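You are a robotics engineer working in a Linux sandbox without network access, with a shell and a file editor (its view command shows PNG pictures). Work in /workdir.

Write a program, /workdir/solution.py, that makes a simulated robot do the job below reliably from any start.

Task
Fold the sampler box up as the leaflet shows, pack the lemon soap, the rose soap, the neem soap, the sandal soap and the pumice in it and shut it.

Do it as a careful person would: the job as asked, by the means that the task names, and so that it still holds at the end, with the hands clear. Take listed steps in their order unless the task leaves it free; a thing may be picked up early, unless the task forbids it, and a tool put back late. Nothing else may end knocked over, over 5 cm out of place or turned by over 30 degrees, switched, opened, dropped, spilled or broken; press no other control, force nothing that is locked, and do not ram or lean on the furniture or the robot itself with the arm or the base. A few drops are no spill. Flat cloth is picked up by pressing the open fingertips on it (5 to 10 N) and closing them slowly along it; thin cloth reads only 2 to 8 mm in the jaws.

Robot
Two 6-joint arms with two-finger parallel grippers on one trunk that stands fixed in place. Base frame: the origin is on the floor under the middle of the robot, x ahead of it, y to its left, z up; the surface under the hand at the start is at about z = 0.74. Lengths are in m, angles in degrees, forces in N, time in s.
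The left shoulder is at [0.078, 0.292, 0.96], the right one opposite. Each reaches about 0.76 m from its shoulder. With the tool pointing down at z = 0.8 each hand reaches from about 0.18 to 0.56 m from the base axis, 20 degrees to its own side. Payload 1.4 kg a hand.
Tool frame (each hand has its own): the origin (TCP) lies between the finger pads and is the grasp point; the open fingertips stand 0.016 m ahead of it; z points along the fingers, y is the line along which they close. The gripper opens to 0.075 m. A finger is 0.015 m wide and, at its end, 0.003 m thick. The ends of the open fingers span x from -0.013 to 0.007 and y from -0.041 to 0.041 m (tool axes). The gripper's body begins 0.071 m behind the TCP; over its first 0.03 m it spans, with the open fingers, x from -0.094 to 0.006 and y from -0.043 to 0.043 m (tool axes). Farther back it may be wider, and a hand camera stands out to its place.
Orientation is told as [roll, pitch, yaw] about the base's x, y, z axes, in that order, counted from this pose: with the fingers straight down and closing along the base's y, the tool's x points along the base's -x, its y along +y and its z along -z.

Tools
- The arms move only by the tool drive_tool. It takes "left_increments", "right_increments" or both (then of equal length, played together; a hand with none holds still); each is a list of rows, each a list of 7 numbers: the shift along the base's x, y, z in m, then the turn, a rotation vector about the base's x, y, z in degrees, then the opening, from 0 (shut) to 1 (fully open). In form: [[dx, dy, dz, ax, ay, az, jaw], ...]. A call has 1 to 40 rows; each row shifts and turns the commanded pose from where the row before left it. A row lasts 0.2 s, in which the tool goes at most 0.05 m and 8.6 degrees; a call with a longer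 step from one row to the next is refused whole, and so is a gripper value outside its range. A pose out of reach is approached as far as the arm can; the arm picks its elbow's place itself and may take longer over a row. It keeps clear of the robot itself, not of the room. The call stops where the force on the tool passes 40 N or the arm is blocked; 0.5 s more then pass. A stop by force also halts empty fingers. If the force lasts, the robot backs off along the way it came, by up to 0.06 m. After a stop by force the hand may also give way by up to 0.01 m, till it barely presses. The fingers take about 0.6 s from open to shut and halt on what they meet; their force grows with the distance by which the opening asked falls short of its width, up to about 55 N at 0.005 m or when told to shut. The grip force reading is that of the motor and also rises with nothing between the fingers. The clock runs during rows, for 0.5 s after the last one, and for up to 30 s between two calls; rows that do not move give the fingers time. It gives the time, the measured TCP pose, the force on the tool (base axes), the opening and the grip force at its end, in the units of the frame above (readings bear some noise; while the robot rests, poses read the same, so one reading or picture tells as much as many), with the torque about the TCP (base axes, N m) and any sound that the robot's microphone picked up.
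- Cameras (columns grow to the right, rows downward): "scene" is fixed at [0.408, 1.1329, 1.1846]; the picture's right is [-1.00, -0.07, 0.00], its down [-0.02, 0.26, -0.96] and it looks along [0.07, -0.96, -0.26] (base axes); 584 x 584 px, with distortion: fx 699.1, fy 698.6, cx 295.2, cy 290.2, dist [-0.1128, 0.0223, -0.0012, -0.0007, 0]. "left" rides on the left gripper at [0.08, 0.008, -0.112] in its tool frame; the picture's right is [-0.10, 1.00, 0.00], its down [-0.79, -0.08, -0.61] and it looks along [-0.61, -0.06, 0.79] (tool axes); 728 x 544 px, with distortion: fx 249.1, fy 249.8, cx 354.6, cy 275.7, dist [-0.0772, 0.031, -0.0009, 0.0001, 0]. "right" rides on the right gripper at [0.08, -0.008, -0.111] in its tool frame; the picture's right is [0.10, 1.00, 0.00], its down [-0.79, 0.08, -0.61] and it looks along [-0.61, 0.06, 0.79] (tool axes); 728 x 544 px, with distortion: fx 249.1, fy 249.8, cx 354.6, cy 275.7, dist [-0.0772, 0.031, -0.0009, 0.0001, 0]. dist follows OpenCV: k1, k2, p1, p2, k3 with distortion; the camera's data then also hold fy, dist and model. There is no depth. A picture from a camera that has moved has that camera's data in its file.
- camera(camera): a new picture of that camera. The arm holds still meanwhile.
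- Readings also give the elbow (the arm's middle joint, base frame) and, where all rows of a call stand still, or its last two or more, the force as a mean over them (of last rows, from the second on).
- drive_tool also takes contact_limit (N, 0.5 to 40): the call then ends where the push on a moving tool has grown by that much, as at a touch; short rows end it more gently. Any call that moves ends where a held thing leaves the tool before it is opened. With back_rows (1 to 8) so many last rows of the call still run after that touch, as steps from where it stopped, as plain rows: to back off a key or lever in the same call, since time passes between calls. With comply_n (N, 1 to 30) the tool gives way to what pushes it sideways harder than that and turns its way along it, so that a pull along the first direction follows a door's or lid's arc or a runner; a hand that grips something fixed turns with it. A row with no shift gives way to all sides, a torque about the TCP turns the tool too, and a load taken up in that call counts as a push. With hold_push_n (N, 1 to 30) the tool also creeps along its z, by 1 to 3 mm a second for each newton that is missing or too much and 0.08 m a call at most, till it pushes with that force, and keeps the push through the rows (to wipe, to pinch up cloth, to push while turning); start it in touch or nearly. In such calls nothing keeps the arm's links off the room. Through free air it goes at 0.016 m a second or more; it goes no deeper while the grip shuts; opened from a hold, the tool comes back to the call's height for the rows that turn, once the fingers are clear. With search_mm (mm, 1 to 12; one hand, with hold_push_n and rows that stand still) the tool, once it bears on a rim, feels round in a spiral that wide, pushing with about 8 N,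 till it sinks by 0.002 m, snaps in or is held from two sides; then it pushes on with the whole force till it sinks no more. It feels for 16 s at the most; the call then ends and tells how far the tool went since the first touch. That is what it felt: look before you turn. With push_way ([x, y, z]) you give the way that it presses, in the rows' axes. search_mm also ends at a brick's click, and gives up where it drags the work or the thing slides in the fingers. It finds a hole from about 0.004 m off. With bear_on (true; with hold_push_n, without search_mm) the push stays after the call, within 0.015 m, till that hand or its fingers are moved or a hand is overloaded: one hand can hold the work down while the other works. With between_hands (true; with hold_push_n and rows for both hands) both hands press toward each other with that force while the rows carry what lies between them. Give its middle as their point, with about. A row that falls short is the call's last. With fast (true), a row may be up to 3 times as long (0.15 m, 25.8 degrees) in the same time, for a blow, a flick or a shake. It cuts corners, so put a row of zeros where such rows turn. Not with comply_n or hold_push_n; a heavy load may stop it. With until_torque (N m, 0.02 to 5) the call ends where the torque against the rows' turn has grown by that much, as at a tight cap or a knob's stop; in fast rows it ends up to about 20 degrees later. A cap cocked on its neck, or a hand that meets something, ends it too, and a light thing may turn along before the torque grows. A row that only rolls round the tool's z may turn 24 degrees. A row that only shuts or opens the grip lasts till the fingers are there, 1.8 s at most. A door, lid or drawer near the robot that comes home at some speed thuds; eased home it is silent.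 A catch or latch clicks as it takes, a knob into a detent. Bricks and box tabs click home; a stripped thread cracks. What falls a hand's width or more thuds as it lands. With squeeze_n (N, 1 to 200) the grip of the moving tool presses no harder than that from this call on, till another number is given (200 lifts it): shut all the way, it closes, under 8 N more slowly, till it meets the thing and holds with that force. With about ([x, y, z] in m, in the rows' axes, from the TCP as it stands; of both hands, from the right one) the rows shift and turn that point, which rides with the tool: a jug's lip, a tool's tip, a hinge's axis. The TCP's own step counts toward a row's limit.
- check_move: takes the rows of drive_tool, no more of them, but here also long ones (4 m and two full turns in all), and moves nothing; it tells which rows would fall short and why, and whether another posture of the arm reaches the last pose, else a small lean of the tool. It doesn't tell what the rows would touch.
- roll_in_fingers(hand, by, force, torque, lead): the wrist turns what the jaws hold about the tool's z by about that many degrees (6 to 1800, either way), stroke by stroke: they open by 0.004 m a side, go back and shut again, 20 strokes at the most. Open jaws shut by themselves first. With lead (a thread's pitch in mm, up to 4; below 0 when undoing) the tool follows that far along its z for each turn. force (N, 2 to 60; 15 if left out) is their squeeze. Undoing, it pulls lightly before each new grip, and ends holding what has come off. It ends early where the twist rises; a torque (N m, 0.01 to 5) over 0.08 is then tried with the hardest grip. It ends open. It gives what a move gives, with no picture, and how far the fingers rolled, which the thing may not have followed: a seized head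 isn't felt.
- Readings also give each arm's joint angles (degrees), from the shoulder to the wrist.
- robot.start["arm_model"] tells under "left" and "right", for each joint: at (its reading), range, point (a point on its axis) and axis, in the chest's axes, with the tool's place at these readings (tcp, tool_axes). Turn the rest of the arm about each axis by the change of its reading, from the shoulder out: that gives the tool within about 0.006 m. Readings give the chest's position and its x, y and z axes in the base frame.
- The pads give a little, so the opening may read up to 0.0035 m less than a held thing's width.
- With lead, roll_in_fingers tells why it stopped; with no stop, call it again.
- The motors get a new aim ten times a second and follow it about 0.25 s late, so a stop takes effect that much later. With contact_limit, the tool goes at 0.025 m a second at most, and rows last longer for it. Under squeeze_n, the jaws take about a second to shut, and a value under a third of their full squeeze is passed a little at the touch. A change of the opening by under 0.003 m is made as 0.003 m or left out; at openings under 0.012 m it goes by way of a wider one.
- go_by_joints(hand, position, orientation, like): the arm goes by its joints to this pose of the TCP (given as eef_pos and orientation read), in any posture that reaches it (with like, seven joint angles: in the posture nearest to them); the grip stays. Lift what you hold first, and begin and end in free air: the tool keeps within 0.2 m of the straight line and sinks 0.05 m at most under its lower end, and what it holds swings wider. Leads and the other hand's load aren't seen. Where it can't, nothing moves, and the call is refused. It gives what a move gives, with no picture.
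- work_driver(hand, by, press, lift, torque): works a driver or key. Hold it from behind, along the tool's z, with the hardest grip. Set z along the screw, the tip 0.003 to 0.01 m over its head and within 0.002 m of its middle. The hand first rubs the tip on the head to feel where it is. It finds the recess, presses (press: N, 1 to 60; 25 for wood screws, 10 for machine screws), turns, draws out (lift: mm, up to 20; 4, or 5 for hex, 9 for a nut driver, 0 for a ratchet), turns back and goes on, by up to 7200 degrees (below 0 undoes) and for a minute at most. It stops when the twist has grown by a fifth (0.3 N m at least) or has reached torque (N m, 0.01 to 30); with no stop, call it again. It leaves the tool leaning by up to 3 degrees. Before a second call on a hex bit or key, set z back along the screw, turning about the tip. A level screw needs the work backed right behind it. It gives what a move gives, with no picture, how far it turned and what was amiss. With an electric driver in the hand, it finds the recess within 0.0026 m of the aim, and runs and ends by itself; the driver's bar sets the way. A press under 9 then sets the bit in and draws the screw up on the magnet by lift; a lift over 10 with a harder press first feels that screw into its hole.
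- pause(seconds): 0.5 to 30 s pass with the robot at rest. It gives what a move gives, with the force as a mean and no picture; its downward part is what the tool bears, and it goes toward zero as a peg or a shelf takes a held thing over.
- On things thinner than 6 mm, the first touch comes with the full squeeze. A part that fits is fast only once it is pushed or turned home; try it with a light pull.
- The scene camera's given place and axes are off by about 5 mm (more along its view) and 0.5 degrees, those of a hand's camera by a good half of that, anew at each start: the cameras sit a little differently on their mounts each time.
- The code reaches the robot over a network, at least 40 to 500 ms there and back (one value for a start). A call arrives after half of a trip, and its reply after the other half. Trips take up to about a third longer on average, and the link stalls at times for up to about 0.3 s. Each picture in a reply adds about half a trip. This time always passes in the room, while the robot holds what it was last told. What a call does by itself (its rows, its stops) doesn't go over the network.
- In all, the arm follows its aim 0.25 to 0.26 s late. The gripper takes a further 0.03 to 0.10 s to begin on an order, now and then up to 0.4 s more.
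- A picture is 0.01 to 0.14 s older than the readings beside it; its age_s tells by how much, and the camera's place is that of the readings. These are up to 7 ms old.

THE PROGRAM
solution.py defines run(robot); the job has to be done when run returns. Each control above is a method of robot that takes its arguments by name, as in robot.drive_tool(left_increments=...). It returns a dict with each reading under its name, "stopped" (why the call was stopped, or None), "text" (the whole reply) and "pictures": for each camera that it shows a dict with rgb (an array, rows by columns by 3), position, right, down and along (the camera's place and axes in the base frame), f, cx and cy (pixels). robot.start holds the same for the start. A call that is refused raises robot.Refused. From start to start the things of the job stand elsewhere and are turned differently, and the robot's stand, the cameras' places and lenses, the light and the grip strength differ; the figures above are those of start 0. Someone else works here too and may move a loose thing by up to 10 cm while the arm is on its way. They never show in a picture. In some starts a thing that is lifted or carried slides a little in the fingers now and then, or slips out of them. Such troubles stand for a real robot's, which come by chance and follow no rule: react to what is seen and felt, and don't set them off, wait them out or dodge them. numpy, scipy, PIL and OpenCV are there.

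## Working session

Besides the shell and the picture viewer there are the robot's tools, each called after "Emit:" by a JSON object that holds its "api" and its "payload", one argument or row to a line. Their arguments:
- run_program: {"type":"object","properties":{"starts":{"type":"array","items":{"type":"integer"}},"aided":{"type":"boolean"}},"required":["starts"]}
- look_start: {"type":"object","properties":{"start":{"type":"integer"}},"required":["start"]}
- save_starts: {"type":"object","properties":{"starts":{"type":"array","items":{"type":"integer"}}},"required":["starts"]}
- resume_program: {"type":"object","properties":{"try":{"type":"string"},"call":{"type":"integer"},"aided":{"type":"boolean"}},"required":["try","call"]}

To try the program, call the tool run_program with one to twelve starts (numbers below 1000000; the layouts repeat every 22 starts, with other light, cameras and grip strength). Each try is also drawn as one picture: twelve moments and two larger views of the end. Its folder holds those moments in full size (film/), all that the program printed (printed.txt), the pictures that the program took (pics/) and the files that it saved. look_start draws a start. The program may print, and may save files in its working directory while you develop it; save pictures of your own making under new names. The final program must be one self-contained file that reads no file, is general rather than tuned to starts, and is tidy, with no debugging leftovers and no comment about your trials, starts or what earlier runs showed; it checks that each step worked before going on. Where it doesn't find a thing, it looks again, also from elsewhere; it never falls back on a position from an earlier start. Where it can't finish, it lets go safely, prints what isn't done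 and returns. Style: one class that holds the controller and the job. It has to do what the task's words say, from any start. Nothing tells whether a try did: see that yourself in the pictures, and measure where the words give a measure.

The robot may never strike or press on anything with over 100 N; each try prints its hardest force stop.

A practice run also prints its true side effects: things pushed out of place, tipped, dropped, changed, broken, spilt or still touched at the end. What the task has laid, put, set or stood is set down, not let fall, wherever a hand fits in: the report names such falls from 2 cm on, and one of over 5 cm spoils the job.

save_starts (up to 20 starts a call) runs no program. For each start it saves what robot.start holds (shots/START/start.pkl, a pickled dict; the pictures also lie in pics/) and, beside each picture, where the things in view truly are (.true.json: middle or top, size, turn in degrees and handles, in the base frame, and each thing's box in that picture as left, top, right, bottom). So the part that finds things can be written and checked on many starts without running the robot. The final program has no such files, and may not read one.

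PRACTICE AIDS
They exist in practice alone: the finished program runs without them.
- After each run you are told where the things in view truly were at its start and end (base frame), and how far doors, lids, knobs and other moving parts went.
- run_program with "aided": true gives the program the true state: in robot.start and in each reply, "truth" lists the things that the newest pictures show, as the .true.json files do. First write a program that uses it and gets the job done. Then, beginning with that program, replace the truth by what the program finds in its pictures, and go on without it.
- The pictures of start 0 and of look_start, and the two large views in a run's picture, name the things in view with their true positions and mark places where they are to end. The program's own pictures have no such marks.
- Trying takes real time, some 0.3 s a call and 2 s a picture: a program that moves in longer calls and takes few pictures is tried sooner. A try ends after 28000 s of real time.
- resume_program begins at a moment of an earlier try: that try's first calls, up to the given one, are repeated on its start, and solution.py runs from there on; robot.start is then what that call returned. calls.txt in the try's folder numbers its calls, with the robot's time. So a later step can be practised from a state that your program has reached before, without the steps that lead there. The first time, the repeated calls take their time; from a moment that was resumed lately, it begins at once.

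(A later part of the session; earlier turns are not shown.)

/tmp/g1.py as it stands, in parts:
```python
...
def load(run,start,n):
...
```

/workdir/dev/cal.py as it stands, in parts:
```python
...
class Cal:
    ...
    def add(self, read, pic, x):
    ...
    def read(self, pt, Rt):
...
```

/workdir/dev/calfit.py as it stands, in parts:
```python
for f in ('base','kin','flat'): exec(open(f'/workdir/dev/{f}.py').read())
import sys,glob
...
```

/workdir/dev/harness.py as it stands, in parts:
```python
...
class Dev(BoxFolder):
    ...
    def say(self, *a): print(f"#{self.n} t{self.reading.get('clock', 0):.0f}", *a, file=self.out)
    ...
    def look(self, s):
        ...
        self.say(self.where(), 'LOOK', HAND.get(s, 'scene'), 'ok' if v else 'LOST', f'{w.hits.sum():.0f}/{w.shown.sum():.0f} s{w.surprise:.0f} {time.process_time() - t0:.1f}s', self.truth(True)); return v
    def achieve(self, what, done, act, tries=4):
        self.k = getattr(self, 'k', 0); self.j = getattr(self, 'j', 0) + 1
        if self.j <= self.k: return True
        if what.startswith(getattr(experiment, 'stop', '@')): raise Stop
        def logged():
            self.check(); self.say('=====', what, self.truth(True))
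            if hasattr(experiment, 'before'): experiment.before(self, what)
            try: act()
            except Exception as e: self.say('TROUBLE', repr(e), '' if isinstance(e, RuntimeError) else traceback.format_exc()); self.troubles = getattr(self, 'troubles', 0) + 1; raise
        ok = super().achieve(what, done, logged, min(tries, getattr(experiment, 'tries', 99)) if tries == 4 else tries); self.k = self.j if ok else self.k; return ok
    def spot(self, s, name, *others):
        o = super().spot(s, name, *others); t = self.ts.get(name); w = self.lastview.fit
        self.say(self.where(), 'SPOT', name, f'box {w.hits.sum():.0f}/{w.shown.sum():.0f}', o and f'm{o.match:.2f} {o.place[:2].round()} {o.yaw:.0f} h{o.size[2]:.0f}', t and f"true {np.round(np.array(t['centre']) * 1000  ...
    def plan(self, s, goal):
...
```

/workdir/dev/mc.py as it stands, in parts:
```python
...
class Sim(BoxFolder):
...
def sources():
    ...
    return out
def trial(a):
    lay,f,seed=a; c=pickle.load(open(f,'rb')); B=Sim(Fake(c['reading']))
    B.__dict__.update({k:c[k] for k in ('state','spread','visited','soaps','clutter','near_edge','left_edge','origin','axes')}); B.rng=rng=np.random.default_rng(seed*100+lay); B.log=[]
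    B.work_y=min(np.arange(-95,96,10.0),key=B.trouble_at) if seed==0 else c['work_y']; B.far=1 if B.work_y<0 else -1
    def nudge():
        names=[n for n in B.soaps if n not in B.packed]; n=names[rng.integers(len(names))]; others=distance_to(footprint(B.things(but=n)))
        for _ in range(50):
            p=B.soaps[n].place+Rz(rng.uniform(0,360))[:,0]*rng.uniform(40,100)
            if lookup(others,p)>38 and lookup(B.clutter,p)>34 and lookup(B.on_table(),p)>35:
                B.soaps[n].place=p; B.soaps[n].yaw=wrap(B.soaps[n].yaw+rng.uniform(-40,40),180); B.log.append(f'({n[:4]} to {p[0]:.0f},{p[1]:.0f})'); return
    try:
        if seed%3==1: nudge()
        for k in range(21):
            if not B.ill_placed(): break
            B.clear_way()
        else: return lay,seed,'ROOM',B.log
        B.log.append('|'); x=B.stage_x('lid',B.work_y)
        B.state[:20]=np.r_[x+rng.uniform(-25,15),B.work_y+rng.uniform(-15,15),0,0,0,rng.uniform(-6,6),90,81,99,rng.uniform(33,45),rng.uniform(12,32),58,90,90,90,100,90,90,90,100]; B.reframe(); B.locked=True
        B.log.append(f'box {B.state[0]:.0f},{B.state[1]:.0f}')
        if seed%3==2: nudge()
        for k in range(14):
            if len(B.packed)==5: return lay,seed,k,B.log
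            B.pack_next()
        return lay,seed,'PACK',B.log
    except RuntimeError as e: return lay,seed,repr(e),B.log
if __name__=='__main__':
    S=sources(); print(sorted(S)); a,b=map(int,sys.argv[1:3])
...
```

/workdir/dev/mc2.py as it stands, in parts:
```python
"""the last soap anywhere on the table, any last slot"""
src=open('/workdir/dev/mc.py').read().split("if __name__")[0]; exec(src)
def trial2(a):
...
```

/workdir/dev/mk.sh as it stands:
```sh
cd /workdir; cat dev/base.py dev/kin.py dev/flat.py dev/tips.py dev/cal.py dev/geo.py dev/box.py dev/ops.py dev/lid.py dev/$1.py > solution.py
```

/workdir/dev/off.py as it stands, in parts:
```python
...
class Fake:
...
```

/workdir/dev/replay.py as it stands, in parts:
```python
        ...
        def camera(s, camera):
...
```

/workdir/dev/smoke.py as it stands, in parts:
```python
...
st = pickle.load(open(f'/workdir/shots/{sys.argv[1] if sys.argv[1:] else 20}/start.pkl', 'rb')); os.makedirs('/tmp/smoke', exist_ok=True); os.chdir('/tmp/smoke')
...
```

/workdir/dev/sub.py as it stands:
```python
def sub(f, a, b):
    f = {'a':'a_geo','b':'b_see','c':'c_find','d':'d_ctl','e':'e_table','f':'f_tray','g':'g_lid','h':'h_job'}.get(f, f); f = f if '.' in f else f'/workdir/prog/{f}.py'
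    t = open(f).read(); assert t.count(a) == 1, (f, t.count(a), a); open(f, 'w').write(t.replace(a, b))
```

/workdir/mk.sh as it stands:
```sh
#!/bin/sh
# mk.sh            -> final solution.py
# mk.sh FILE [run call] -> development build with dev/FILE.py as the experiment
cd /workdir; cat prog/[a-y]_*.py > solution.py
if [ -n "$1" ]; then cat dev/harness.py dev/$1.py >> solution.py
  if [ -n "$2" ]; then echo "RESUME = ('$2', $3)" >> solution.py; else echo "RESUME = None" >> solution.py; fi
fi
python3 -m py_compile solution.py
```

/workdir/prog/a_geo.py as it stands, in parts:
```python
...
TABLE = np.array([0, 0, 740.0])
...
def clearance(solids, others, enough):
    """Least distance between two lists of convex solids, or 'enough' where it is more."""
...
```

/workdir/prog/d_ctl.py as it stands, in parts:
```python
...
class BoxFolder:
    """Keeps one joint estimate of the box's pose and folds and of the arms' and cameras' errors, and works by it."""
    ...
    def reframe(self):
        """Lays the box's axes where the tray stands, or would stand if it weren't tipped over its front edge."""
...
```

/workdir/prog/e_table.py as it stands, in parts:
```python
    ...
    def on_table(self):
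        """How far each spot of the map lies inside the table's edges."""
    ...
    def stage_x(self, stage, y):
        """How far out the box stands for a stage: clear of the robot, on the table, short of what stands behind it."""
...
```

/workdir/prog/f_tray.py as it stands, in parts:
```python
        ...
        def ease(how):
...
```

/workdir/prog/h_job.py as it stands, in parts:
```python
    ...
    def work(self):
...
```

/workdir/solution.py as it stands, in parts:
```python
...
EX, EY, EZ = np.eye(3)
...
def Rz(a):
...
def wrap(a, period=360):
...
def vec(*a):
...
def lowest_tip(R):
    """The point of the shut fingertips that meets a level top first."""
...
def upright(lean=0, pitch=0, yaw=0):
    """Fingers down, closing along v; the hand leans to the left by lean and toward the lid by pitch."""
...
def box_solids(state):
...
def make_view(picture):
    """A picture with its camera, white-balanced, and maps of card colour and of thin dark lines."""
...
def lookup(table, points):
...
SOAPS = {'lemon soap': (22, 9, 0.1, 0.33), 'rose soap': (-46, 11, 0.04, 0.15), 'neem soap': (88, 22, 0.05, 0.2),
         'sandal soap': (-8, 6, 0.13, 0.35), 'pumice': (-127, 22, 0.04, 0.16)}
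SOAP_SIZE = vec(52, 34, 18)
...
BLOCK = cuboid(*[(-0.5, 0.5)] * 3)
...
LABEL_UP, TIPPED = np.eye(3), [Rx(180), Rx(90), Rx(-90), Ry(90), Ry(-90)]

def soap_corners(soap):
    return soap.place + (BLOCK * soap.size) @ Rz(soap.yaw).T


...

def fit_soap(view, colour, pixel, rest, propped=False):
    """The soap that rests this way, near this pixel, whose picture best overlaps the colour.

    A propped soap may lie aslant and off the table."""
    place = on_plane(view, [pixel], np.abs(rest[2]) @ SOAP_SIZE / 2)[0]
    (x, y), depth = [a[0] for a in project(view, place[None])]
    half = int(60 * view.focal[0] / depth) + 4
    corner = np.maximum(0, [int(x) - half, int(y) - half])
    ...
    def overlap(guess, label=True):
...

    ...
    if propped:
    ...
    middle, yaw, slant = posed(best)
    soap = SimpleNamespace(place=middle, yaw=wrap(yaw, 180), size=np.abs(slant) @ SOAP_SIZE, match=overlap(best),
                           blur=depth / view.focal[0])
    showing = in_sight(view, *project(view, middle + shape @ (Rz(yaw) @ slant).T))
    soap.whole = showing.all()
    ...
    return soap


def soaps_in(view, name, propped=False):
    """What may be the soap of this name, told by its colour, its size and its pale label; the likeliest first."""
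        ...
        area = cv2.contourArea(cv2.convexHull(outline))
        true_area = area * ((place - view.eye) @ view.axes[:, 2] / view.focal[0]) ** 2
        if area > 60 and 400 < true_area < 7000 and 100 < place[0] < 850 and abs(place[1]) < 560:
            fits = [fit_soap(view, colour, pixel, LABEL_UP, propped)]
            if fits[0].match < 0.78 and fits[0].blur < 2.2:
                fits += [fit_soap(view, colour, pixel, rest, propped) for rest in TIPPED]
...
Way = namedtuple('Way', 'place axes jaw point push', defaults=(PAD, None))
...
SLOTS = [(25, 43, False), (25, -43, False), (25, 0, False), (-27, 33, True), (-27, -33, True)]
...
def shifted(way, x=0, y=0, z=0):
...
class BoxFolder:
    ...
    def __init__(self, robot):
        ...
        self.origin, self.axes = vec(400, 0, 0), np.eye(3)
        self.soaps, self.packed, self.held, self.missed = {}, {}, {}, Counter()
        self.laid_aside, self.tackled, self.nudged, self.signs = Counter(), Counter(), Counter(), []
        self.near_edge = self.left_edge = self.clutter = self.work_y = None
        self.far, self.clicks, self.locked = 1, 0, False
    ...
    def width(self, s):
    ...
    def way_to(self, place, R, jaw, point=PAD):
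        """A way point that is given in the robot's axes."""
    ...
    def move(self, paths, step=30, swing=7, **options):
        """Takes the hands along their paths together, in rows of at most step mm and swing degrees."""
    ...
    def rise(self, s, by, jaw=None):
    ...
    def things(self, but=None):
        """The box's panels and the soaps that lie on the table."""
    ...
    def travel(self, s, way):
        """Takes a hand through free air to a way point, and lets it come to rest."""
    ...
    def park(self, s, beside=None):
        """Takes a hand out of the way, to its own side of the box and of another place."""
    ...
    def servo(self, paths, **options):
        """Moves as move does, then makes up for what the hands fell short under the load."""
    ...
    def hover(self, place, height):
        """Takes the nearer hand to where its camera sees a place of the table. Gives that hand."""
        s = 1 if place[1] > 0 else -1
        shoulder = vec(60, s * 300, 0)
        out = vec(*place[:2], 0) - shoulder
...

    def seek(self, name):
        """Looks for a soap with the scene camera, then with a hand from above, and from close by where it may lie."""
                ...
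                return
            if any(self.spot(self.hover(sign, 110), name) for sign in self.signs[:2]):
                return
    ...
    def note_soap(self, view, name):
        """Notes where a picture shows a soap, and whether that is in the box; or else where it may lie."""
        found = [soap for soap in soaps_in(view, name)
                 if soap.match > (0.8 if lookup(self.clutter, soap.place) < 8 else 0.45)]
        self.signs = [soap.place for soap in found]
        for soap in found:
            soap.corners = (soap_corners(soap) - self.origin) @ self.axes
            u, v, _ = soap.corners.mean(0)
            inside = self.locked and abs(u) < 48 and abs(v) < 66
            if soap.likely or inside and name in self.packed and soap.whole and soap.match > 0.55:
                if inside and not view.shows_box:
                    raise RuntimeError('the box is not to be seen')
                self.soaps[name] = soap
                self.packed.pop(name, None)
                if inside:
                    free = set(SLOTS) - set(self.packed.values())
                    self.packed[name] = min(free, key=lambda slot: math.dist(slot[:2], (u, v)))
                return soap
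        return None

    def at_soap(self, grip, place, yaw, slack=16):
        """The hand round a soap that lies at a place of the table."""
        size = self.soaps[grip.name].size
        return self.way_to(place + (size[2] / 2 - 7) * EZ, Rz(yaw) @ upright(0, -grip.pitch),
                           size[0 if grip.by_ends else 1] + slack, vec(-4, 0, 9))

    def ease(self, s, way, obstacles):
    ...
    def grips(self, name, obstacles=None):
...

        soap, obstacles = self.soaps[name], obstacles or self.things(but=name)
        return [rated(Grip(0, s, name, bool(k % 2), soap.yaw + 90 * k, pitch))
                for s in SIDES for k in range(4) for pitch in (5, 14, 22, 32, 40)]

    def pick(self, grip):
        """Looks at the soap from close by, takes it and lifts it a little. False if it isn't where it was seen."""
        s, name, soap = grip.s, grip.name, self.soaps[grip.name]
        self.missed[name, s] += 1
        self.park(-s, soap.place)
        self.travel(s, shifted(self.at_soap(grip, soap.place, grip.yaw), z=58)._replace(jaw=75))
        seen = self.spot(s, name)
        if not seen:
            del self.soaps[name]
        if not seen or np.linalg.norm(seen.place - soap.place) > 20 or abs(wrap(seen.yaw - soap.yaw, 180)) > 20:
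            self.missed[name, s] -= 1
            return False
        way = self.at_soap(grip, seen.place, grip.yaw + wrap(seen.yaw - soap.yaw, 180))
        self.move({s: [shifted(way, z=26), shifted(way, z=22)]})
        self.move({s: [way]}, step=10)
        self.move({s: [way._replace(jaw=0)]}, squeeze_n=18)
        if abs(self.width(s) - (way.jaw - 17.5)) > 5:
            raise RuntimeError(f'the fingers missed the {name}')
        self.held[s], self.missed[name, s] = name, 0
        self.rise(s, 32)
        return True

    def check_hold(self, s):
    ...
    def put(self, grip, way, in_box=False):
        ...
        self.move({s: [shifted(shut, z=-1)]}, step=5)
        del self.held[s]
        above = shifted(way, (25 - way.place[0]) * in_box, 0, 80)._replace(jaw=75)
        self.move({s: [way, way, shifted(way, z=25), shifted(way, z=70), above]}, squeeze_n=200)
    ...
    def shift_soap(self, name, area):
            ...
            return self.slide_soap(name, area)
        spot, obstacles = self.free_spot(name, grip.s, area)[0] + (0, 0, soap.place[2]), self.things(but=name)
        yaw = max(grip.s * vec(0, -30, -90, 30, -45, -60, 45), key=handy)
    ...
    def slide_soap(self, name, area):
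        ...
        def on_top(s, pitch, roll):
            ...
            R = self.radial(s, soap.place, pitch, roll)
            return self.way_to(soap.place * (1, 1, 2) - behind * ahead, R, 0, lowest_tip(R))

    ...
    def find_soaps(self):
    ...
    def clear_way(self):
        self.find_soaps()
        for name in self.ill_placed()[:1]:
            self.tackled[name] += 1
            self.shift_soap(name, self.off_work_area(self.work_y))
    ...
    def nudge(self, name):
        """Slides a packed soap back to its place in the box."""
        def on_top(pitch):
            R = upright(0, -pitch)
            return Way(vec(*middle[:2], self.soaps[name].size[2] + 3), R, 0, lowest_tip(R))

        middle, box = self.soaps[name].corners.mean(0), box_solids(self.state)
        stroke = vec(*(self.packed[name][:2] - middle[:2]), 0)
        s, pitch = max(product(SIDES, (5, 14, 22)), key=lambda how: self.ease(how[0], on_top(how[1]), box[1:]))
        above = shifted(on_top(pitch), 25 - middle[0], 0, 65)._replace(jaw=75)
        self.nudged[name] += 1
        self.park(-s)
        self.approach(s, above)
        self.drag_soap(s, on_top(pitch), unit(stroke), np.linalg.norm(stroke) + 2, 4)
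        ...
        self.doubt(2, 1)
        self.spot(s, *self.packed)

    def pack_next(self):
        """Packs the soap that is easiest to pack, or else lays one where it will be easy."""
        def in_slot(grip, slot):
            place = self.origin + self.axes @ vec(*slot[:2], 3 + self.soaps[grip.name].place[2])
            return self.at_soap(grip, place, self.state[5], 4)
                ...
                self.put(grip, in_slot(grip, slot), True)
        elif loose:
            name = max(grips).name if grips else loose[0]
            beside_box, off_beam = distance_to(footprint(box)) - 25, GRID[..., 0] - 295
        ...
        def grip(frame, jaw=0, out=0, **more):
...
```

```bash
cd /workdir && python3 - <<'E'
exec(open('/workdir/dev/sub.py').read())
sub('c',"""match=overlap(best),
                           blur=depth / view.focal[0])""","""match=overlap(best),
                           crown=0.5 / np.abs(slant[2] / SOAP_SIZE).max(), blur=depth / view.focal[0])""")
sub('d',"""        self.soaps, self.packed, self.held, self.missed = {}, {}, {}, Counter()
        self.laid_aside, self.tackled, self.nudged, self.signs = Counter(), Counter(), Counter(), []
""","""        self.soaps, self.packed, self.held, self.not_set_down, self.signs = {}, {}, {}, set(), []
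        self.missed, self.laid_aside, self.tackled, self.nudged, self.strayed = (Counter() for _ in range(5))
""")
sub('e',"""        s = 1 if place[1] > 0 else -1
        shoulder""","""        s = 1 if place[1] > self.origin[1] / 2 else -1
        shoulder""")
sub('e','''    def seek(self, name):''','''    def in_box(self, place, margin=0):
        u, v, _ = (place - self.origin) @ self.axes
        return self.locked and abs(u) < 58 + margin and abs(v) < 78 + margin

    def by_box(self, name):
        """Whether a soap lies in the tray or so near it that a wall may hide it."""
        return self.in_box(self.soaps[name].place, 58)

    def peer_at(self, place):
        """Takes a hand close to a place, to where no wall hides it from the camera. Gives that hand."""
        if not self.in_box(place):
            return self.hover(place, 110)
        self.park(self.far)
        self.travel(-self.far, Way(vec(25, 0, 95), upright(0, -5), 75))
        return -self.far

    def seek(self, name):''')
sub('e',"self.spot(self.hover(sign, 110), name)","self.spot(self.peer_at(sign), name)")
sub('e','''        found = [soap for soap in soaps_in(view, name)
                 if soap.match > (0.8 if lookup(self.clutter, soap.place) < 8 else 0.45)]
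        self.signs = [soap.place for soap in found]
        for soap in found:
            soap.corners = (soap_corners(soap) - self.origin) @ self.axes
            u, v, _ = soap.corners.mean(0)
            inside = self.locked and abs(u) < 48 and abs(v) < 66
            if soap.likely or inside and name in self.packed and soap.whole and soap.match > 0.55:
                if inside and not view.shows_box:
                    raise RuntimeError('the box is not to be seen')
                self.soaps[name] = soap
                self.packed.pop(name, None)
                if inside:
                    free = set(SLOTS) - set(self.packed.values())
                    self.packed[name] = min(free, key=lambda slot: math.dist(slot[:2], (u, v)))
                return soap
        return None

    def at_soap(self, grip, place, yaw, slack=16):
        """The hand round a soap that lies at a place of the table."""
        size = self.soaps[grip.name].size
        return self.way_to(place + (size[2] / 2 - 7) * EZ, Rz(yaw) @ upright(0, -grip.pitch),
                           size[0 if grip.by_ends else 1] + slack, vec(-4, 0, 9))
''','''        fallen = name in self.not_set_down
        found = [soap for soap in soaps_in(view, name, fallen)
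                 if soap.match > (0.8 if lookup(self.clutter, soap.place) < 8 else 0.45)]
        self.signs = [soap.place for soap in found]
        for soap in found:
            inside = self.in_box(soap.place)
            soap.place[2] = max(soap.place[2], 3 * inside + soap.size[2] / 2)
            soap.corners = (soap_corners(soap) - self.origin) @ self.axes
            expected = self.in_box(soap.place, 58) if fallen else inside and name in self.packed
            if soap.likely or expected and soap.whole and soap.match > 0.55:
                if inside and not view.shows_box:
                    raise RuntimeError('the box is not to be seen')
                self.soaps[name] = soap
                self.packed.pop(name, None)
                if inside and not fallen:
                    self.packed[name] = self.nearest_slot(soap)
                return soap
        return None

    def nearest_slot(self, soap):
        free = [slot for slot in SLOTS if slot not in self.packed.values()]
        return min(free, key=lambda slot: math.dist(slot[:2], soap.corners.mean(0)[:2]))

    def breadth(self, grip):
        return self.soaps[grip.name].size[0 if grip.by_ends else 1]

    def at_soap(self, grip, place, yaw, slack=None):
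        """The hand round a soap whose middle is at a place."""
        jaw = self.breadth(grip) + (slack or (8 if self.in_box(place) else 16))
        return self.way_to(place + 2 * EZ, Rz(yaw) @ upright(0, -grip.pitch), jaw, vec(-4, 0, 9))
''')
sub('e','''        soap, obstacles = self.soaps[name], obstacles or self.things(but=name)
''','''        soap, obstacles = self.soaps[name], obstacles or self.things(but=name)
        if self.in_box(soap.place):
            # The packed soaps give way a little to the tapered fingers.
            obstacles = obstacles[1:] + [soap_corners(self.soaps[other], 2.5) for other in self.packed]
''')
sub('c','''def soap_corners(soap):
    return soap.place + (BLOCK * soap.size) @ Rz(soap.yaw).T''','''def soap_corners(soap, inset=0):
    return soap.place + (BLOCK * (soap.size - 2 * inset)) @ Rz(soap.yaw).T''')
sub('e','''        s, name, soap = grip.s, grip.name, self.soaps[grip.name]
        self.missed[name, s] += 1
        self.park(-s, soap.place)
        self.travel(s, shifted(self.at_soap(grip, soap.place, grip.yaw), z=58)._replace(jaw=75))
        seen = self.spot(s, name)
        if not seen:
            del self.soaps[name]
        if not seen or np.linalg.norm(seen.place - soap.place) > 20 or abs(wrap(seen.yaw - soap.yaw, 180)) > 20:
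            self.missed[name, s] -= 1
            return False
        way = self.at_soap(grip, seen.place, grip.yaw + wrap(seen.yaw - soap.yaw, 180))
        self.move({s: [shifted(way, z=26), shifted(way, z=22)]})
        self.move({s: [way]}, step=10)
        self.move({s: [way._replace(jaw=0)]}, squeeze_n=18)
        if abs(self.width(s) - (way.jaw - 17.5)) > 5:
            raise RuntimeError(f'the fingers missed the {name}')
        self.held[s], self.missed[name, s] = name, 0
        self.rise(s, 32)
        return True
''','''        s, name, soap, cramped = grip.s, grip.name, self.soaps[grip.name], self.by_box(grip.name)
        above = shifted(self.at_soap(grip, soap.place, grip.yaw), z=58)
        self.missed[name, s] += 0.4
        self.park(-s, soap.place)
        self.travel(s, above if cramped else above._replace(jaw=75))
        seen = self.look(s) and soap if cramped else self.spot(s, name)
        if not seen:
            del self.soaps[name]
        if not seen or np.linalg.norm(seen.place - soap.place) > 20 or abs(wrap(seen.yaw - soap.yaw, 180)) > 20:
            return False
        way = self.at_soap(grip, seen.place, grip.yaw + wrap(seen.yaw - soap.yaw, 180))
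        if cramped:
            self.servo({s: [shifted(way, z=24)]}, step=10)
            self.move({s: [way]}, step=4, contact_limit=15)
        else:
            self.missed[name, s] += 0.6
            self.move({s: [shifted(way, z=26), shifted(way, z=22)]})
            self.move({s: [way]}, step=10)
        self.move({s: [way._replace(jaw=0)]}, squeeze_n=18)
        if abs(self.width(s) + 1.5 - self.breadth(grip)) > 5:
            raise RuntimeError(f'the fingers missed the {name}')
        self.held[s], self.missed[name, s] = name, 0
        self.not_set_down.add(name)
        self.rise(s, 62 if cramped else 32)
        return True
''')
sub('e','''        del self.held[s]
        above''','''        self.not_set_down.remove(self.held.pop(s))
        above''')
sub('e',"+ (0, 0, soap.place[2]), self.things(but=name)","+ soap.size[2] / 2 * EZ, self.things(but=name)")
sub('e',"self.way_to(soap.place * (1, 1, 2) - behind * ahead,","self.way_to(soap.place + soap.crown * EZ - behind * ahead,")
sub('e','''        """Slides a packed soap back to its place in the box."""''','''        """Slides a soap that lies in the box to its place there."""''')
sub('e',"Way(vec(*middle[:2], self.soaps[name].size[2] + 3), R, 0, lowest_tip(R))","Way(middle + soap.crown * EZ, R, 0, lowest_tip(R))")
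sub('e','''        middle, box = self.soaps[name].corners.mean(0), box_solids(self.state)
        stroke = vec(*(self.packed[name][:2] - middle[:2]), 0)
''','''        soap, box = self.soaps[name], box_solids(self.state)
        middle, slot = soap.corners.mean(0), self.packed.get(name) or self.nearest_slot(soap)
        stroke = vec(*(slot[:2] - middle[:2]), 0)
''')
sub('e',"        self.spot(s, *self.packed)\n","        self.spot(s, *{name, *self.packed})\n")
sub('e',"3 + self.soaps[grip.name].place[2])","3 + self.soaps[grip.name].size[2] / 2)")
sub('e','''    def pack_next(self):''','''    def to_pack(self):
        """The soaps that may be packed next. One that has got into the box or against it comes first."""
        self.find_soaps()
        loose = [name for name in SOAPS if name not in self.packed]
        for name in filter(self.by_box, loose):
            place = self.soaps[name].place
            self.strayed[name] += 1
            # Where the fingers find no way round it, it has to stay as it has fallen.
            if self.strayed[name] > 6 and self.in_box(place):
                self.not_set_down.discard(name)
            if not self.spot(self.peer_at(place), name, *(self.packed if self.in_box(place) else ())):
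                del self.soaps[name]
            return [name] if name in self.soaps.keys() - self.packed.keys() else []
        return loose

    def pack_next(self):''')
sub('e','''        self.find_soaps()
        loose = [name for name in SOAPS if name not in self.packed]
        grips = [grip''','''        loose = self.to_pack()
        grips = [grip''')
sub('e','''        elif loose:
            name = max''','''        elif loose and not grips and self.in_box(self.soaps[loose[0]].place):
            self.nudge(loose[0])
        elif loose:
            name = max''')
sub('h',"tries=4):","tries=6):")
sub('/workdir/dev/harness.py',"act, tries=4):","act, tries=6):")
sub('/workdir/dev/harness.py',"if tries == 4 else","if tries == 6 else")
E
sh mk.sh; awk 'length>120' solution.py
```

```text
(no output)
```

```bash
cd /workdir && python3 - <<'E'
exec(open('/workdir/dev/sub.py').read())
sub('e',"        self.missed[name, s] += 0.4\n","        self.missed[name, s] += 1\n")
sub('e',"            self.missed[name, s] += 0.6\n","")
sub('e',"""180)) > 20:
            return False""","""180)) > 20:
            self.missed[name, s] -= 1 if seen else 0.6
            return False""")
sub('e',"""        self.nudged[name] += 1
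""","""        self.nudged[name] += 1
        self.missed[name, 1] = self.missed[name, -1] = 0
""")
sub('c',"def soaps_in(view, name, propped=False):","def soaps_in(view, name, may_lean=lambda place: False):")
sub('c',"""        true_area = area * ((place - view.eye) @ view.axes[:, 2] / view.focal[0]) ** 2
        if area > 60 and 400 < true_area < 7000 and 100 < place[0] < 850 and abs(place[1]) < 560:
            fits = [fit_soap(view, colour, pixel, LABEL_UP, propped)]
            if fits[0].match < 0.78 and fits[0].blur < 2.2:""","""        blur = (place - view.eye) @ view.axes[:, 2] / view.focal[0]
        if area > 60 and 400 < area * blur ** 2 < 7000 and 100 < place[0] < 850 and abs(place[1]) < 560:
            propped = blur < 1.3 and may_lean(place)
            fits = [fit_soap(view, colour, pixel, LABEL_UP, propped)]
            if fits[0].match < 0.78 and blur < 2.2:""")
sub('c',"rest, propped=False):","rest, propped):")
sub('e',"soaps_in(view, name, fallen)","soaps_in(view, name, lambda place: fallen and self.in_box(place, 58))")
E
sh mk.sh; awk 'length>120' solution.py; ls runs/131_start198/pics/*.png | sed 's/.*\///;s/.png//' | tail -22| tr '\n' ' '
cat > /tmp/t.py <<'E'
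exec(open('/workdir/dev/off.py').read())
fs=sorted(glob.glob('/workdir/runs/131_start198/pics/*.png'))[-10:-4]
for f in fs:
    p={**json.load(open(f[:-4]+'.json')),'rgb':cv2.imread(f)[...,::-1]}; v=make_view(p)
    for n in ('sandal soap','lemon soap','neem soap'):
      for lean in (0,1):
        t=time.time(); r=soaps_in(v,n,lambda p:lean)[:1]
        for o in r: print(f[-14:],n,lean,o.place,round(o.yaw),o.size,round(o.match,2),o.likely,round(time.time()-t,1))
E
python3 /tmp/t.py
```

```text
383_left 388_left 391_right 398_right 403_right 405_right 413_right 414_scene 417_left 420_right 423_left 429_left 434_left 437_left 446_left 448_left 454_left 459_left 462_left 468_right 476_left 494_left s/434_left.png sandal soap 0 [ 657.8 -473.9    9. ] -57 [52. 34. 18.] 0.59 False 0.3
s/434_left.png sandal soap 1 [369.2 -24.7  86.4] -88 [58.8 42.6 27.8] 0.59 False 0.7
s/434_left.png lemon soap 0 [398.3  44.5   9. ] -1 [52. 34. 18.] 0.8 True 0.0
s/434_left.png lemon soap 1 [391.9  44.8  22. ] 0 [52.3 34.4 19.7] 0.9 True 0.1
s/437_left.png neem soap 0 [620.6 237.3   9. ] -40 [52. 34. 18.] 0.91 True 0.0
s/437_left.png neem soap 1 [622.  235.9   6.7] -40 [52.6 34.5 20.6] 0.92 True 0.1
s/446_left.png neem soap 0 [464.7 259.7   9. ] 0 [52. 34. 18.] 0.91 True 0.0
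s/446_left.png neem soap 1 [467.7 259.5   5.6] 0 [52.3 34.5 19.7] 0.93 True 0.1
s/448_left.png neem soap 0 [473.7 257.4   9. ] 0 [52. 34. 18.] 0.91 True 0.0
s/448_left.png neem soap 1 [473.4 256.5  11.4] 1 [52.8 35.1 22.2] 0.93 True 0.1
s/454_left.png sandal soap 0 [ 658.1 -466.6    9. ] -47 [52. 34. 18.] 0.59 False 0.1
s/454_left.png sandal soap 1 [ 658.1 -466.6    9. ] -47 [52. 34. 18.] 0.59 False 0.1
s/454_left.png lemon soap 0 [402.6  50.6   9. ] -1 [52. 34. 18.] 0.84 True 0.0
s/454_left.png lemon soap 1 [399.1  48.7  13.2] -3 [52.4 36.1 23.3] 0.87 True 0.1
s/454_left.png neem soap 0 [357.  -44.8  17. ] -88 [52. 18. 34.] 0.61 False 0.2
s/454_left.png neem soap 1 [343.1 -35.2  58.6] -60 [60.  46.4 57. ] 0.78 False 0.1
s/459_left.png sandal soap 0 [ 660.3 -479.1    9. ] -53 [52. 34. 18.] 0.57 False 0.3
s/459_left.png sandal soap 1 [390.4 -34.5  39.4] 5 [52.9 35.  22.4] 0.69 True 0.7
s/459_left.png lemon soap 0 [399.   49.2   9. ] -2 [52. 34. 18.] 0.82 True 0.0
s/459_left.png lemon soap 1 [394.3  45.   19.5] -3 [53.4 34.9 23.9] 0.91 True 0.1
s/459_left.png neem soap 0 [341.7 -31.9   9. ] 89 [52. 34. 18.] 0.77 True 0.2
s/459_left.png neem soap 1 [340.2 -32.8  21.7] 89 [53.  35.5 23.7] 0.91 True 0.1
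```

```bash
cd /workdir && cat > dev/x15.py <<'E'
"""stress: soaps are let go over / beside the box, and the program has to recover"""
def experiment(D):
    def put(grip, way, in_box=False):
        rng = np.random.default_rng(D.n + int(abs(D.work_y))); D.drops = getattr(D, 'drops', 0)
        if not in_box or D.drops > len(D.packed) + (len(D.packed) > 2): return BoxFolder.put(D, grip, way, in_box)
        s = grip.s; k = rng.integers(6); D.drops += 1
        u, v = [way.place[:2] + rng.normal(0, 4, 2), (rng.uniform(-40, 40), s * rng.uniform(0, 60)), (rng.uniform(-50, 45), s * rng.uniform(60, 82)), (rng.uniform(-60, 50), s * rng.uniform(84, 110)),
                (rng.uniform(-85, -45), s * rng.uniform(0, 70)), (rng.uniform(-40, 40), s * rng.uniform(30, 70))][k]
        w = way._replace(place=vec(u, v, 76), jaw=0, axes=Rz(rng.uniform(-25, 25) * (k > 0)) @ way.axes)
        if D.ease(s, w, D.things()) < 2: w = shifted(way, 0, s * 25, 62)._replace(jaw=0)
        D.travel(s, w); D.rise(s, 0, way.jaw + 6); D.soaps.pop(D.held.pop(s, None), None); D.say('DROP', grip.name, w.place.round())
        raise RuntimeError('dropped on purpose')
    D.put = put
    steps = D.steps
    D.steps = lambda: (st[:3] + (60,) if st[0].startswith('pack') else st for st in steps())
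    D.work()
E
python3 - <<'E'
exec(open('/workdir/dev/sub.py').read())
sub('/workdir/dev/harness.py',"""o and f'm{o.match:.2f} {o.place[:2].round()} {o.yaw:.0f} h{o.size[2]:.0f}', t and f"true {np.round(np.array(t['centre']) * 1000 - TABLE)} {wrap(t['yaw'], 180):.0f}",""",
"""o and f'm{o.match:.2f} {((o.place - self.origin) @ self.axes if self.locked else o.place).round()} {o.yaw:.0f} {o.size.round()}', t and f"true {np.round((np.array(t['centre']) * 1000 - TABLE - vec(*self.tb['centre'][:2], 0) * 1000) @ self.axes if self.locked else np.array(t['centre']) * 1000 - TABLE)} {wrap(t['yaw'], 180):.0f} t{t.get('tilt')}",""")
E
sh mk.sh x15 && python3 dev/smoke.py | tail -2 | cut -c1-100
```

```text
Trouble while trying to make room: the fingers missed the pumice
Not done: make room; fold the left side up; fold the right side up; fold the left back ear in; fold 
```

```bash
cd /workdir && cat > dev/mc3.py <<'E'
"""logic-only: a soap lies against the outside of the box"""
exec(open('/workdir/dev/mc.py').read().split("def trial")[0])
def trial(a):
    lay,f,seed=a; c=pickle.load(open(f,'rb')); B=Sim(Fake(c['reading']))
    B.__dict__.update({k:c[k] for k in ('state','spread','visited','soaps','clutter','near_edge','left_edge','origin','axes','work_y','far')}); B.rng=rng=np.random.default_rng(seed*100+lay); B.log=[]
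    x=B.stage_x('lid',B.work_y)
    B.state[:20]=np.r_[x+rng.uniform(-25,5),B.work_y+rng.uniform(-10,10),0,0,0,rng.uniform(-4,4),90,81,99,rng.uniform(33,45),rng.uniform(12,32),58,90,90,90,100,90,90,90,100]; B.reframe(); B.locked=True
    names=list(SOAPS); n=names[0]
    for m,k in zip(names[1:],rng.permutation(5)): B.packed[m]=SLOTS[k]
    o=B.soaps[n]
    while True:
        uv=vec(rng.uniform(-120,130),rng.uniform(-140,140),9); o.place=B.origin+B.axes@uv; o.yaw=rng.uniform(-90,90)
        if not B.in_box(o.place) and (uv[0]<0 or abs(uv[1])>95) and 0.6<clearance([soap_corners(o)],box_solids(B.state),30)<rng.choice([4,25]) and lookup(B.on_table(),o.place)>10: break
    B.log.append(f'box {B.origin[:2].round()} uv {uv[:2].round()} {o.yaw:.0f}')
    try:
        for k in range(8):
            if len(B.packed)==5: return lay,seed,k,B.log
            B.pack_next()
        return lay,seed,'PACK',B.log
    except RuntimeError as e: return lay,seed,repr(e),B.log
if __name__=='__main__':
    S=sources(); a,b=map(int,sys.argv[1:3])
    with Pool(os.cpu_count()) as P: R=P.map(trial,[(l,f,s) for l,f in sorted(S.items()) for s in range(a,b)],1)
    print(Counter(r[2] for r in R), 'slides', sum(any('slide' in l for l in r[3]) for r in R))
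    for r in R:
        if not isinstance(r[2],int) or r[2]>3 or any('!' in l for l in r[3]): print(*r[:3],' '.join(r[3][:8]))
E
timeout 550 python3 dev/mc3.py 0 8
```

```text
multiprocessing.pool.RemoteTraceback: 
"""
Traceback (most recent call last):
  File "/workdir/dev/mc3.py", line 18, in trial
    B.pack_next()
    ~~~~~~~~~~~^^
  File "<string>", line 1638, in pack_next
  File "<string>", line 1494, in shift_soap
  File "<string>", line 14, in slide_soap
  File "<string>", line 1531, in slide_soap
  File "<string>", line 1524, in merit
  File "<string>", line 1524, in <genexpr>
  File "<string>", line 1521, in on_top
AttributeError: 'types.SimpleNamespace' object has no attribute 'crown'
"""

The above exception was the direct cause of the following exception:

Traceback (most recent call last):
  File "/workdir/dev/mc3.py", line 23, in <module>
    with Pool(os.cpu_count()) as P: R=P.map(trial,[(l,f,s) for l,f in sorted(S.items()) for s in range(a,b)],1)
                                      ~~~~~^^^^^^^^^^^^^^^^^^^^^^^^^^^^^^^^^^^^^^^^^^^^^^^^^^^^^^^^^^^^^^^^^^^^
AttributeError: 'types.SimpleNamespace' object has no attribute 'crown'
```

```bash
cd /workdir && python3 - <<'E'
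exec(open('/workdir/dev/sub.py').read())
for f in ('mc','mc3'):
    t=open(f'/workdir/dev/{f}.py').read()
    if 'crown' not in t: sub(f'/workdir/dev/{f}.py',"B.log=[]\n","B.log=[]\n    for o in B.soaps.values(): o.crown=9; o.size=SOAP_SIZE\n")
E
timeout 550 python3 dev/mc3.py 0 8 2>&1 | cut -c1-200 | tail -40
```

```text
Counter({2: 103, 1: 64, 3: 8, 4: 1}) slides 37
2 2 4 box [353. -66.] uv [-113.   15.] -39 slide lemo slide lemo lemo:r323,-193>352,-232,-90 LEMO
```

Emit:
{"api": "run_program", "payload": {
  "starts": [192,198,195,191,194,196,199,201],
  "aided": true
}}

```text
start 192: the program ran to its end; ended at 1905 s after 940 calls; force stops 1, the hardest at 64 N; side effects: bar rose was dropped, not set down; lemon soap was let fall 4 cm into its place; rose soap was let fall 6 cm into its place; neem soap was let fall 5 cm into its place; picture: runs/133_start192/film.png
truly, at the start (base frame, m): sampler box middle [0.447, -0.135, 0.741], turned -77.0 degrees; lemon soap middle [0.535, 0.078, 0.749], turned -174.0 degrees; sampler box inside top [0.449, -0.134, 0.743], turned -77.0 degrees; rose soap middle [0.383, -0.357, 0.749], turned -8.0 degrees; neem soap middle [0.418, 0.091, 0.749], turned -72.0 degrees; sandal soap middle [0.592, -0.308, 0.749], turned -141.0 degrees; pumice middle [0.297, 0.046, 0.749], turned 86.0 degrees; sampler box right front ear middle [0.383, -0.259, 0.741], turned to -0.0 degrees (shut 90.0, open 0.0); sampler box wall top middle [0.333, -0.161, 0.741], turned to -0.0 degrees (shut 90.0, open 0.0); sampler box inner wall middle [0.306, -0.168, 0.741], turned to -0.0 degrees (shut 90.0, open 0.0); sampler box front wall middle [0.36, -0.155, 0.741], turned to -0.0 degrees (shut 90.0, open 0.0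); sampler box right side middle [0.471, -0.238, 0.741], turned to -0.0 degrees (shut 90.0, open 0.0); sampler box right back ear middle [0.558, -0.218, 0.741], turned to 0.0 degrees (shut 90.0, open 0.0); sampler box left front ear middle [0.335, -0.052, 0.741], turned to -0.0 degrees (shut 90.0, open 0.0); sampler box back wall middle [0.534, -0.114, 0.741], turned to -0.0 degrees (shut 90.0, open 0.0); sampler box left side middle [0.423, -0.031, 0.741], turned to -0.0 degrees (shut 90.0, open 0.0)
truly, at the end (base frame, m): sampler box middle [0.268, -0.299, 0.806], turned -136.0 degrees; lemon soap middle [0.277, -0.223, 0.759], turned 136.0 degrees; sampler box inside top [0.267, -0.298, 0.808], turned -136.0 degrees; neem soap middle [0.235, -0.315, 0.767], turned -136.0 degrees; sandal soap middle [0.246, -0.304, 0.81], turned -47.0 degrees; pumice middle [0.274, -0.276, 0.776], turned -46.0 degrees; sampler box back wall middle [0.254, -0.285, 0.885], turned to 55.3 degrees (shut 90.0, open 0.0); sampler box right back ear middle [0.212, -0.32, 0.867], turned to 90.4 degrees (shut 90.0, open 0.0); sampler box left back ear middle [0.29, -0.244, 0.866], turned to 94.0 degrees (shut 90.0, open 0.0); sampler box right side middle [0.192, -0.338, 0.806], turned to 90.2 degrees (shut 90.0, open 0.0); sampler box lid middle [0.205, -0.235, 0.931], turned to 2.4 degrees (shut 90.0, open 0.0); sampler box left side middle [0.309, -0.225, 0.806], turned to 89.4 degrees (shut 90.0, open 0.0); sampler box right lid wing middle [0.144, -0.278, 0.918], turned to 100.2 degrees (shut 90.0, open 0.0); sampler box inner wall middle [0.249, -0.281, 0.748], turned to 97.9 degrees (shut 90.0, open 0.0); sampler box front wall middle [0.25, -0.281, 0.741], turned to 89.5 degrees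 (shut 90.0, open 0.0); sampler box wall top middle [0.233, -0.264, 0.745], turned to 81.4 degrees (shut 90.0, open 0.0)
truly, parts that move: sampler box right front ear turns from 90 (shut) to 0 (open) degrees: -0 at the start, -62.1 to 149.4 on the way, 89.6 at the end; sampler box wall top turns from 90 (shut) to 0 (open) degrees: -0 at the start, -0 to 97.5 on the way, 81.4 at the end; sampler box inner wall turns from 90 (shut) to 0 (open) degrees: -0 at the start, -0 to 110.1 on the way, 97.9 at the end; sampler box front wall turns from 90 (shut) to 0 (open) degrees: -0 at the start, -0 to 90.7 on the way, 89.5 at the end; sampler box right side turns from 90 (shut) to 0 (open) degrees: -0 at the start, -0 to 155.7 on the way, 90.2 at the end; sampler box right back ear turns from 90 (shut) to 0 (open) degrees: 0 at the start, -58.8 to 153.4 on the way, 90.4 at the end; sampler box left front ear turns from 90 (shut) to 0 (open) degrees: -0 at the start, -54.4 to 151.3 on the way, 89.6 at the end; sampler box back wall turns from 90 (shut) to 0 (open) degrees: -0 at the start, -0.8 to 90.6 on the way, 55.3 at the end
Trouble while trying to make room: stopped in row 2 (left hand): the held thing left the tool; the commanded pose is now the measured one
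Trouble while trying to pack the soaps and the pumice: dropped on purpose
Trouble while trying to pack the soaps and the pumice: dropped on purpose
Trouble while trying to pack the soaps and the pumice: the fingers missed the rose soap
Trouble while trying to pack the soaps and the pumice: dropped on purpose
Trouble while trying to pack the soaps and the pumice: dropped on purpose
Trouble while trying to pack the soaps and the pumice: dropped on purpose
Trouble while trying to pack the soaps and the pumice: the fingers missed the neem soap
Trouble while trying to pack the soaps and the pumice: the fingers missed the neem soap
Trouble while trying to pack the soaps and the pumice: dropped on purpose
Trouble while trying to shut the lid: the box is not to be seen
Trouble while trying to shut the lid: the box is not to be seen
Trouble while trying to shut the lid: the box is not to be seen
Trouble while trying to shut the lid: the box is not to be seen
Trouble while trying to shut the lid: the box is not to be seen
Not done: shut the lid; press the lid home

start 198: the program ran to its end; ended at 1496 s after 758 calls; force stops 0; side effects: bar rose was dropped, not set down; bar lemon was dropped, not set down; lemon soap was let fall 5 cm into its place; rose soap was let fall 5 cm into its place; neem soap was let fall 2 cm into its place; picture: runs/133_start198/film.png
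truly, at the start (base frame, m): sampler box middle [0.43, -0.001, 0.741], turned -89.0 degrees; lemon soap middle [0.334, 0.196, 0.749], turned 147.0 degrees; sampler box inside top [0.432, -0.001, 0.743], turned -89.0 degrees; rose soap middle [0.461, -0.212, 0.749], turned -100.0 degrees; neem soap middle [0.627, 0.235, 0.749], turned 140.0 degrees; sandal soap middle [0.368, -0.192, 0.749], turned -151.0 degrees; pumice middle [0.493, 0.192, 0.749], turned -55.0 degrees; red tray middle [0.402, -0.43, 0.754], turned -90.0 degrees; sampler box left front ear middle [0.339, 0.104, 0.741], turned to -0.0 degrees (shut 90.0, open 0.0); drip dish middle [0.575, -0.48, 0.756], turned -90.0 degrees; sampler box left side middle [0.429, 0.105, 0.741], turned to -0.0 degrees (shut 90.0, open 0.0); bristle head middle [0.565, -0.375, 0.758], turned -90.0 degrees; sampler box inner wall middle [0.285, -0.002, 0.741], turned to -0.0 degrees (shut 90.0, open 0.0); sampler box wall top middle [0.313, -0.002, 0.741], turned to -0.0 degrees (shut 90.0, open 0.0); sampler box front wall middle [0.341, -0.002, 0.741], turned to -0.0 degrees (shut 90.0, open 0.0); sampler box left back ear middle [0.518, 0.106, 0.741], turned to 0.0 degrees (shut 90.0, open 0.0)
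truly, at the end (base frame, m): sampler box middle [0.357, -0.006, 0.741], turned -86.0 degrees; red tray middle [0.402, -0.43, 0.754], turned -90.0 degrees; sampler box left side middle [0.352, 0.076, 0.766], turned to 89.0 degrees (shut 90.0, open 0.0); sampler box left lid wing middle [0.356, 0.068, 0.775], turned to 99.5 degrees (shut 90.0, open 0.0); sampler box right side middle [0.363, -0.087, 0.766], turned to 89.1 degrees (shut 90.0, open 0.0); sampler box right lid wing middle [0.366, -0.083, 0.775], turned to 87.7 degrees (shut 90.0, open 0.0); sampler box left front ear middle [0.293, 0.043, 0.767], turned to 89.6 degrees (shut 90.0, open 0.0); sampler box left back ear middle [0.415, 0.053, 0.766], turned to 89.4 degrees (shut 90.0, open 0.0); sampler box wall top middle [0.296, -0.01, 0.791], turned to 80.7 degrees (shut 90.0, open 0.0); sampler box lid flap middle [0.304, -0.009, 0.776], turned to 89.0 degrees (shut 90.0, open 0.0); sampler box lid middle [0.365, -0.005, 0.793], turned to 90.3 degrees (shut 90.0, open 0.0); sampler box inner wall middle [0.3, -0.009, 0.767], turned to 98.4 degrees (shut 90.0, open 0.0); sampler box front wall middle [0.293, -0.01, 0.766], turned to 89.5 degrees (shut 90.0, open 0.0); bristle head middle [0.565, -0.375, 0.758], turned -90.0 degrees; sampler box back wall middle [0.423, -0.001, 0.766], turned to 87.3 degrees (shut 90.0, open 0.0); drain grid middle [0.635, -0.295, 0.748], turned -90.0 degrees
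truly, parts that move: sampler box left front ear turns from 90 (shut) to 0 (open) degrees: -0 at the start, -61.3 to 153.5 on the way, 89.6 at the end; sampler box left side turns from 90 (shut) to 0 (open) degrees: -0 at the start, -0 to 155.4 on the way, 89 at the end; sampler box inner wall turns from 90 (shut) to 0 (open) degrees: -0 at the start, -0 to 110.4 on the way, 98.4 at the end; sampler box wall top turns from 90 (shut) to 0 (open) degrees: -0 at the start, -0 to 98 on the way, 80.7 at the end; sampler box front wall turns from 90 (shut) to 0 (open) degrees: -0 at the start, -0.1 to 90.1 on the way, 89.5 at the end; sampler box left back ear turns from 90 (shut) to 0 (open) degrees: 0 at the start, -57.9 to 156.1 on the way, 89.4 at the end; sampler box right front ear turns from 90 (shut) to 0 (open) degrees: -0 at the start, -61.9 to 153.1 on the way, 89.6 at the end; sampler box right side turns from 90 (shut) to 0 (open) degrees: -0 at the start, -0 to 155.7 on the way, 89.1 at the end
Trouble while trying to pack the soaps and the pumice: dropped on purpose
Trouble while trying to pack the soaps and the pumice: dropped on purpose
Trouble while trying to pack the soaps and the pumice: the fingers missed the rose soap
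Trouble while trying to pack the soaps and the pumice: stopped in row 7 (right hand): the force on the tool changed by as much as was asked; the commanded pose now lies on the row's line, as far along as the tool got
Trouble while trying to pack the soaps and the pumice: dropped on purpose
Trouble while trying to pack the soaps and the pumice: stopped in row 13 (left hand): the held thing left the tool; the commanded pose is now the measured one
Trouble while trying to pack the soaps and the pumice: dropped on purpose
Trouble while trying to pack the soaps and the pumice: dropped on purpose

start 195: the program ran to its end; ended at 1368 s after 676 calls; force stops 0; side effects: bar lemon was dropped, not set down; bar rose was dropped, not set down; lemon soap was let fall 6 cm into its place; rose soap was let fall 5 cm into its place; picture: runs/133_start195/film.png
truly, at the start (base frame, m): sampler box middle [0.396, 0.035, 0.741], turned -104.0 degrees; lemon soap middle [0.503, 0.334, 0.749], turned 13.0 degrees; sampler box inside top [0.398, 0.034, 0.743], turned -104.0 degrees; rose soap middle [0.383, -0.178, 0.749], turned -13.0 degrees; neem soap middle [0.607, 0.293, 0.749], turned -144.0 degrees; sandal soap middle [0.485, -0.22, 0.749], turned -87.0 degrees; pumice middle [0.376, 0.251, 0.749], turned -40.0 degrees; red tray middle [0.352, -0.38, 0.754], turned -90.0 degrees; drip dish middle [0.525, -0.43, 0.756], turned -90.0 degrees; bristle head middle [0.515, -0.325, 0.758], turned -90.0 degrees; push cap middle [0.615, -0.425, 0.75], turned -90.0 degrees; soap chamber middle [0.605, -0.34, 0.759], turned -90.0 degrees; drain grid middle [0.585, -0.245, 0.748], turned -90.0 degrees; sampler box right back ear middle [0.456,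 -0.09, 0.741], turned to 0.0 degrees (shut 90.0, open 0.0)
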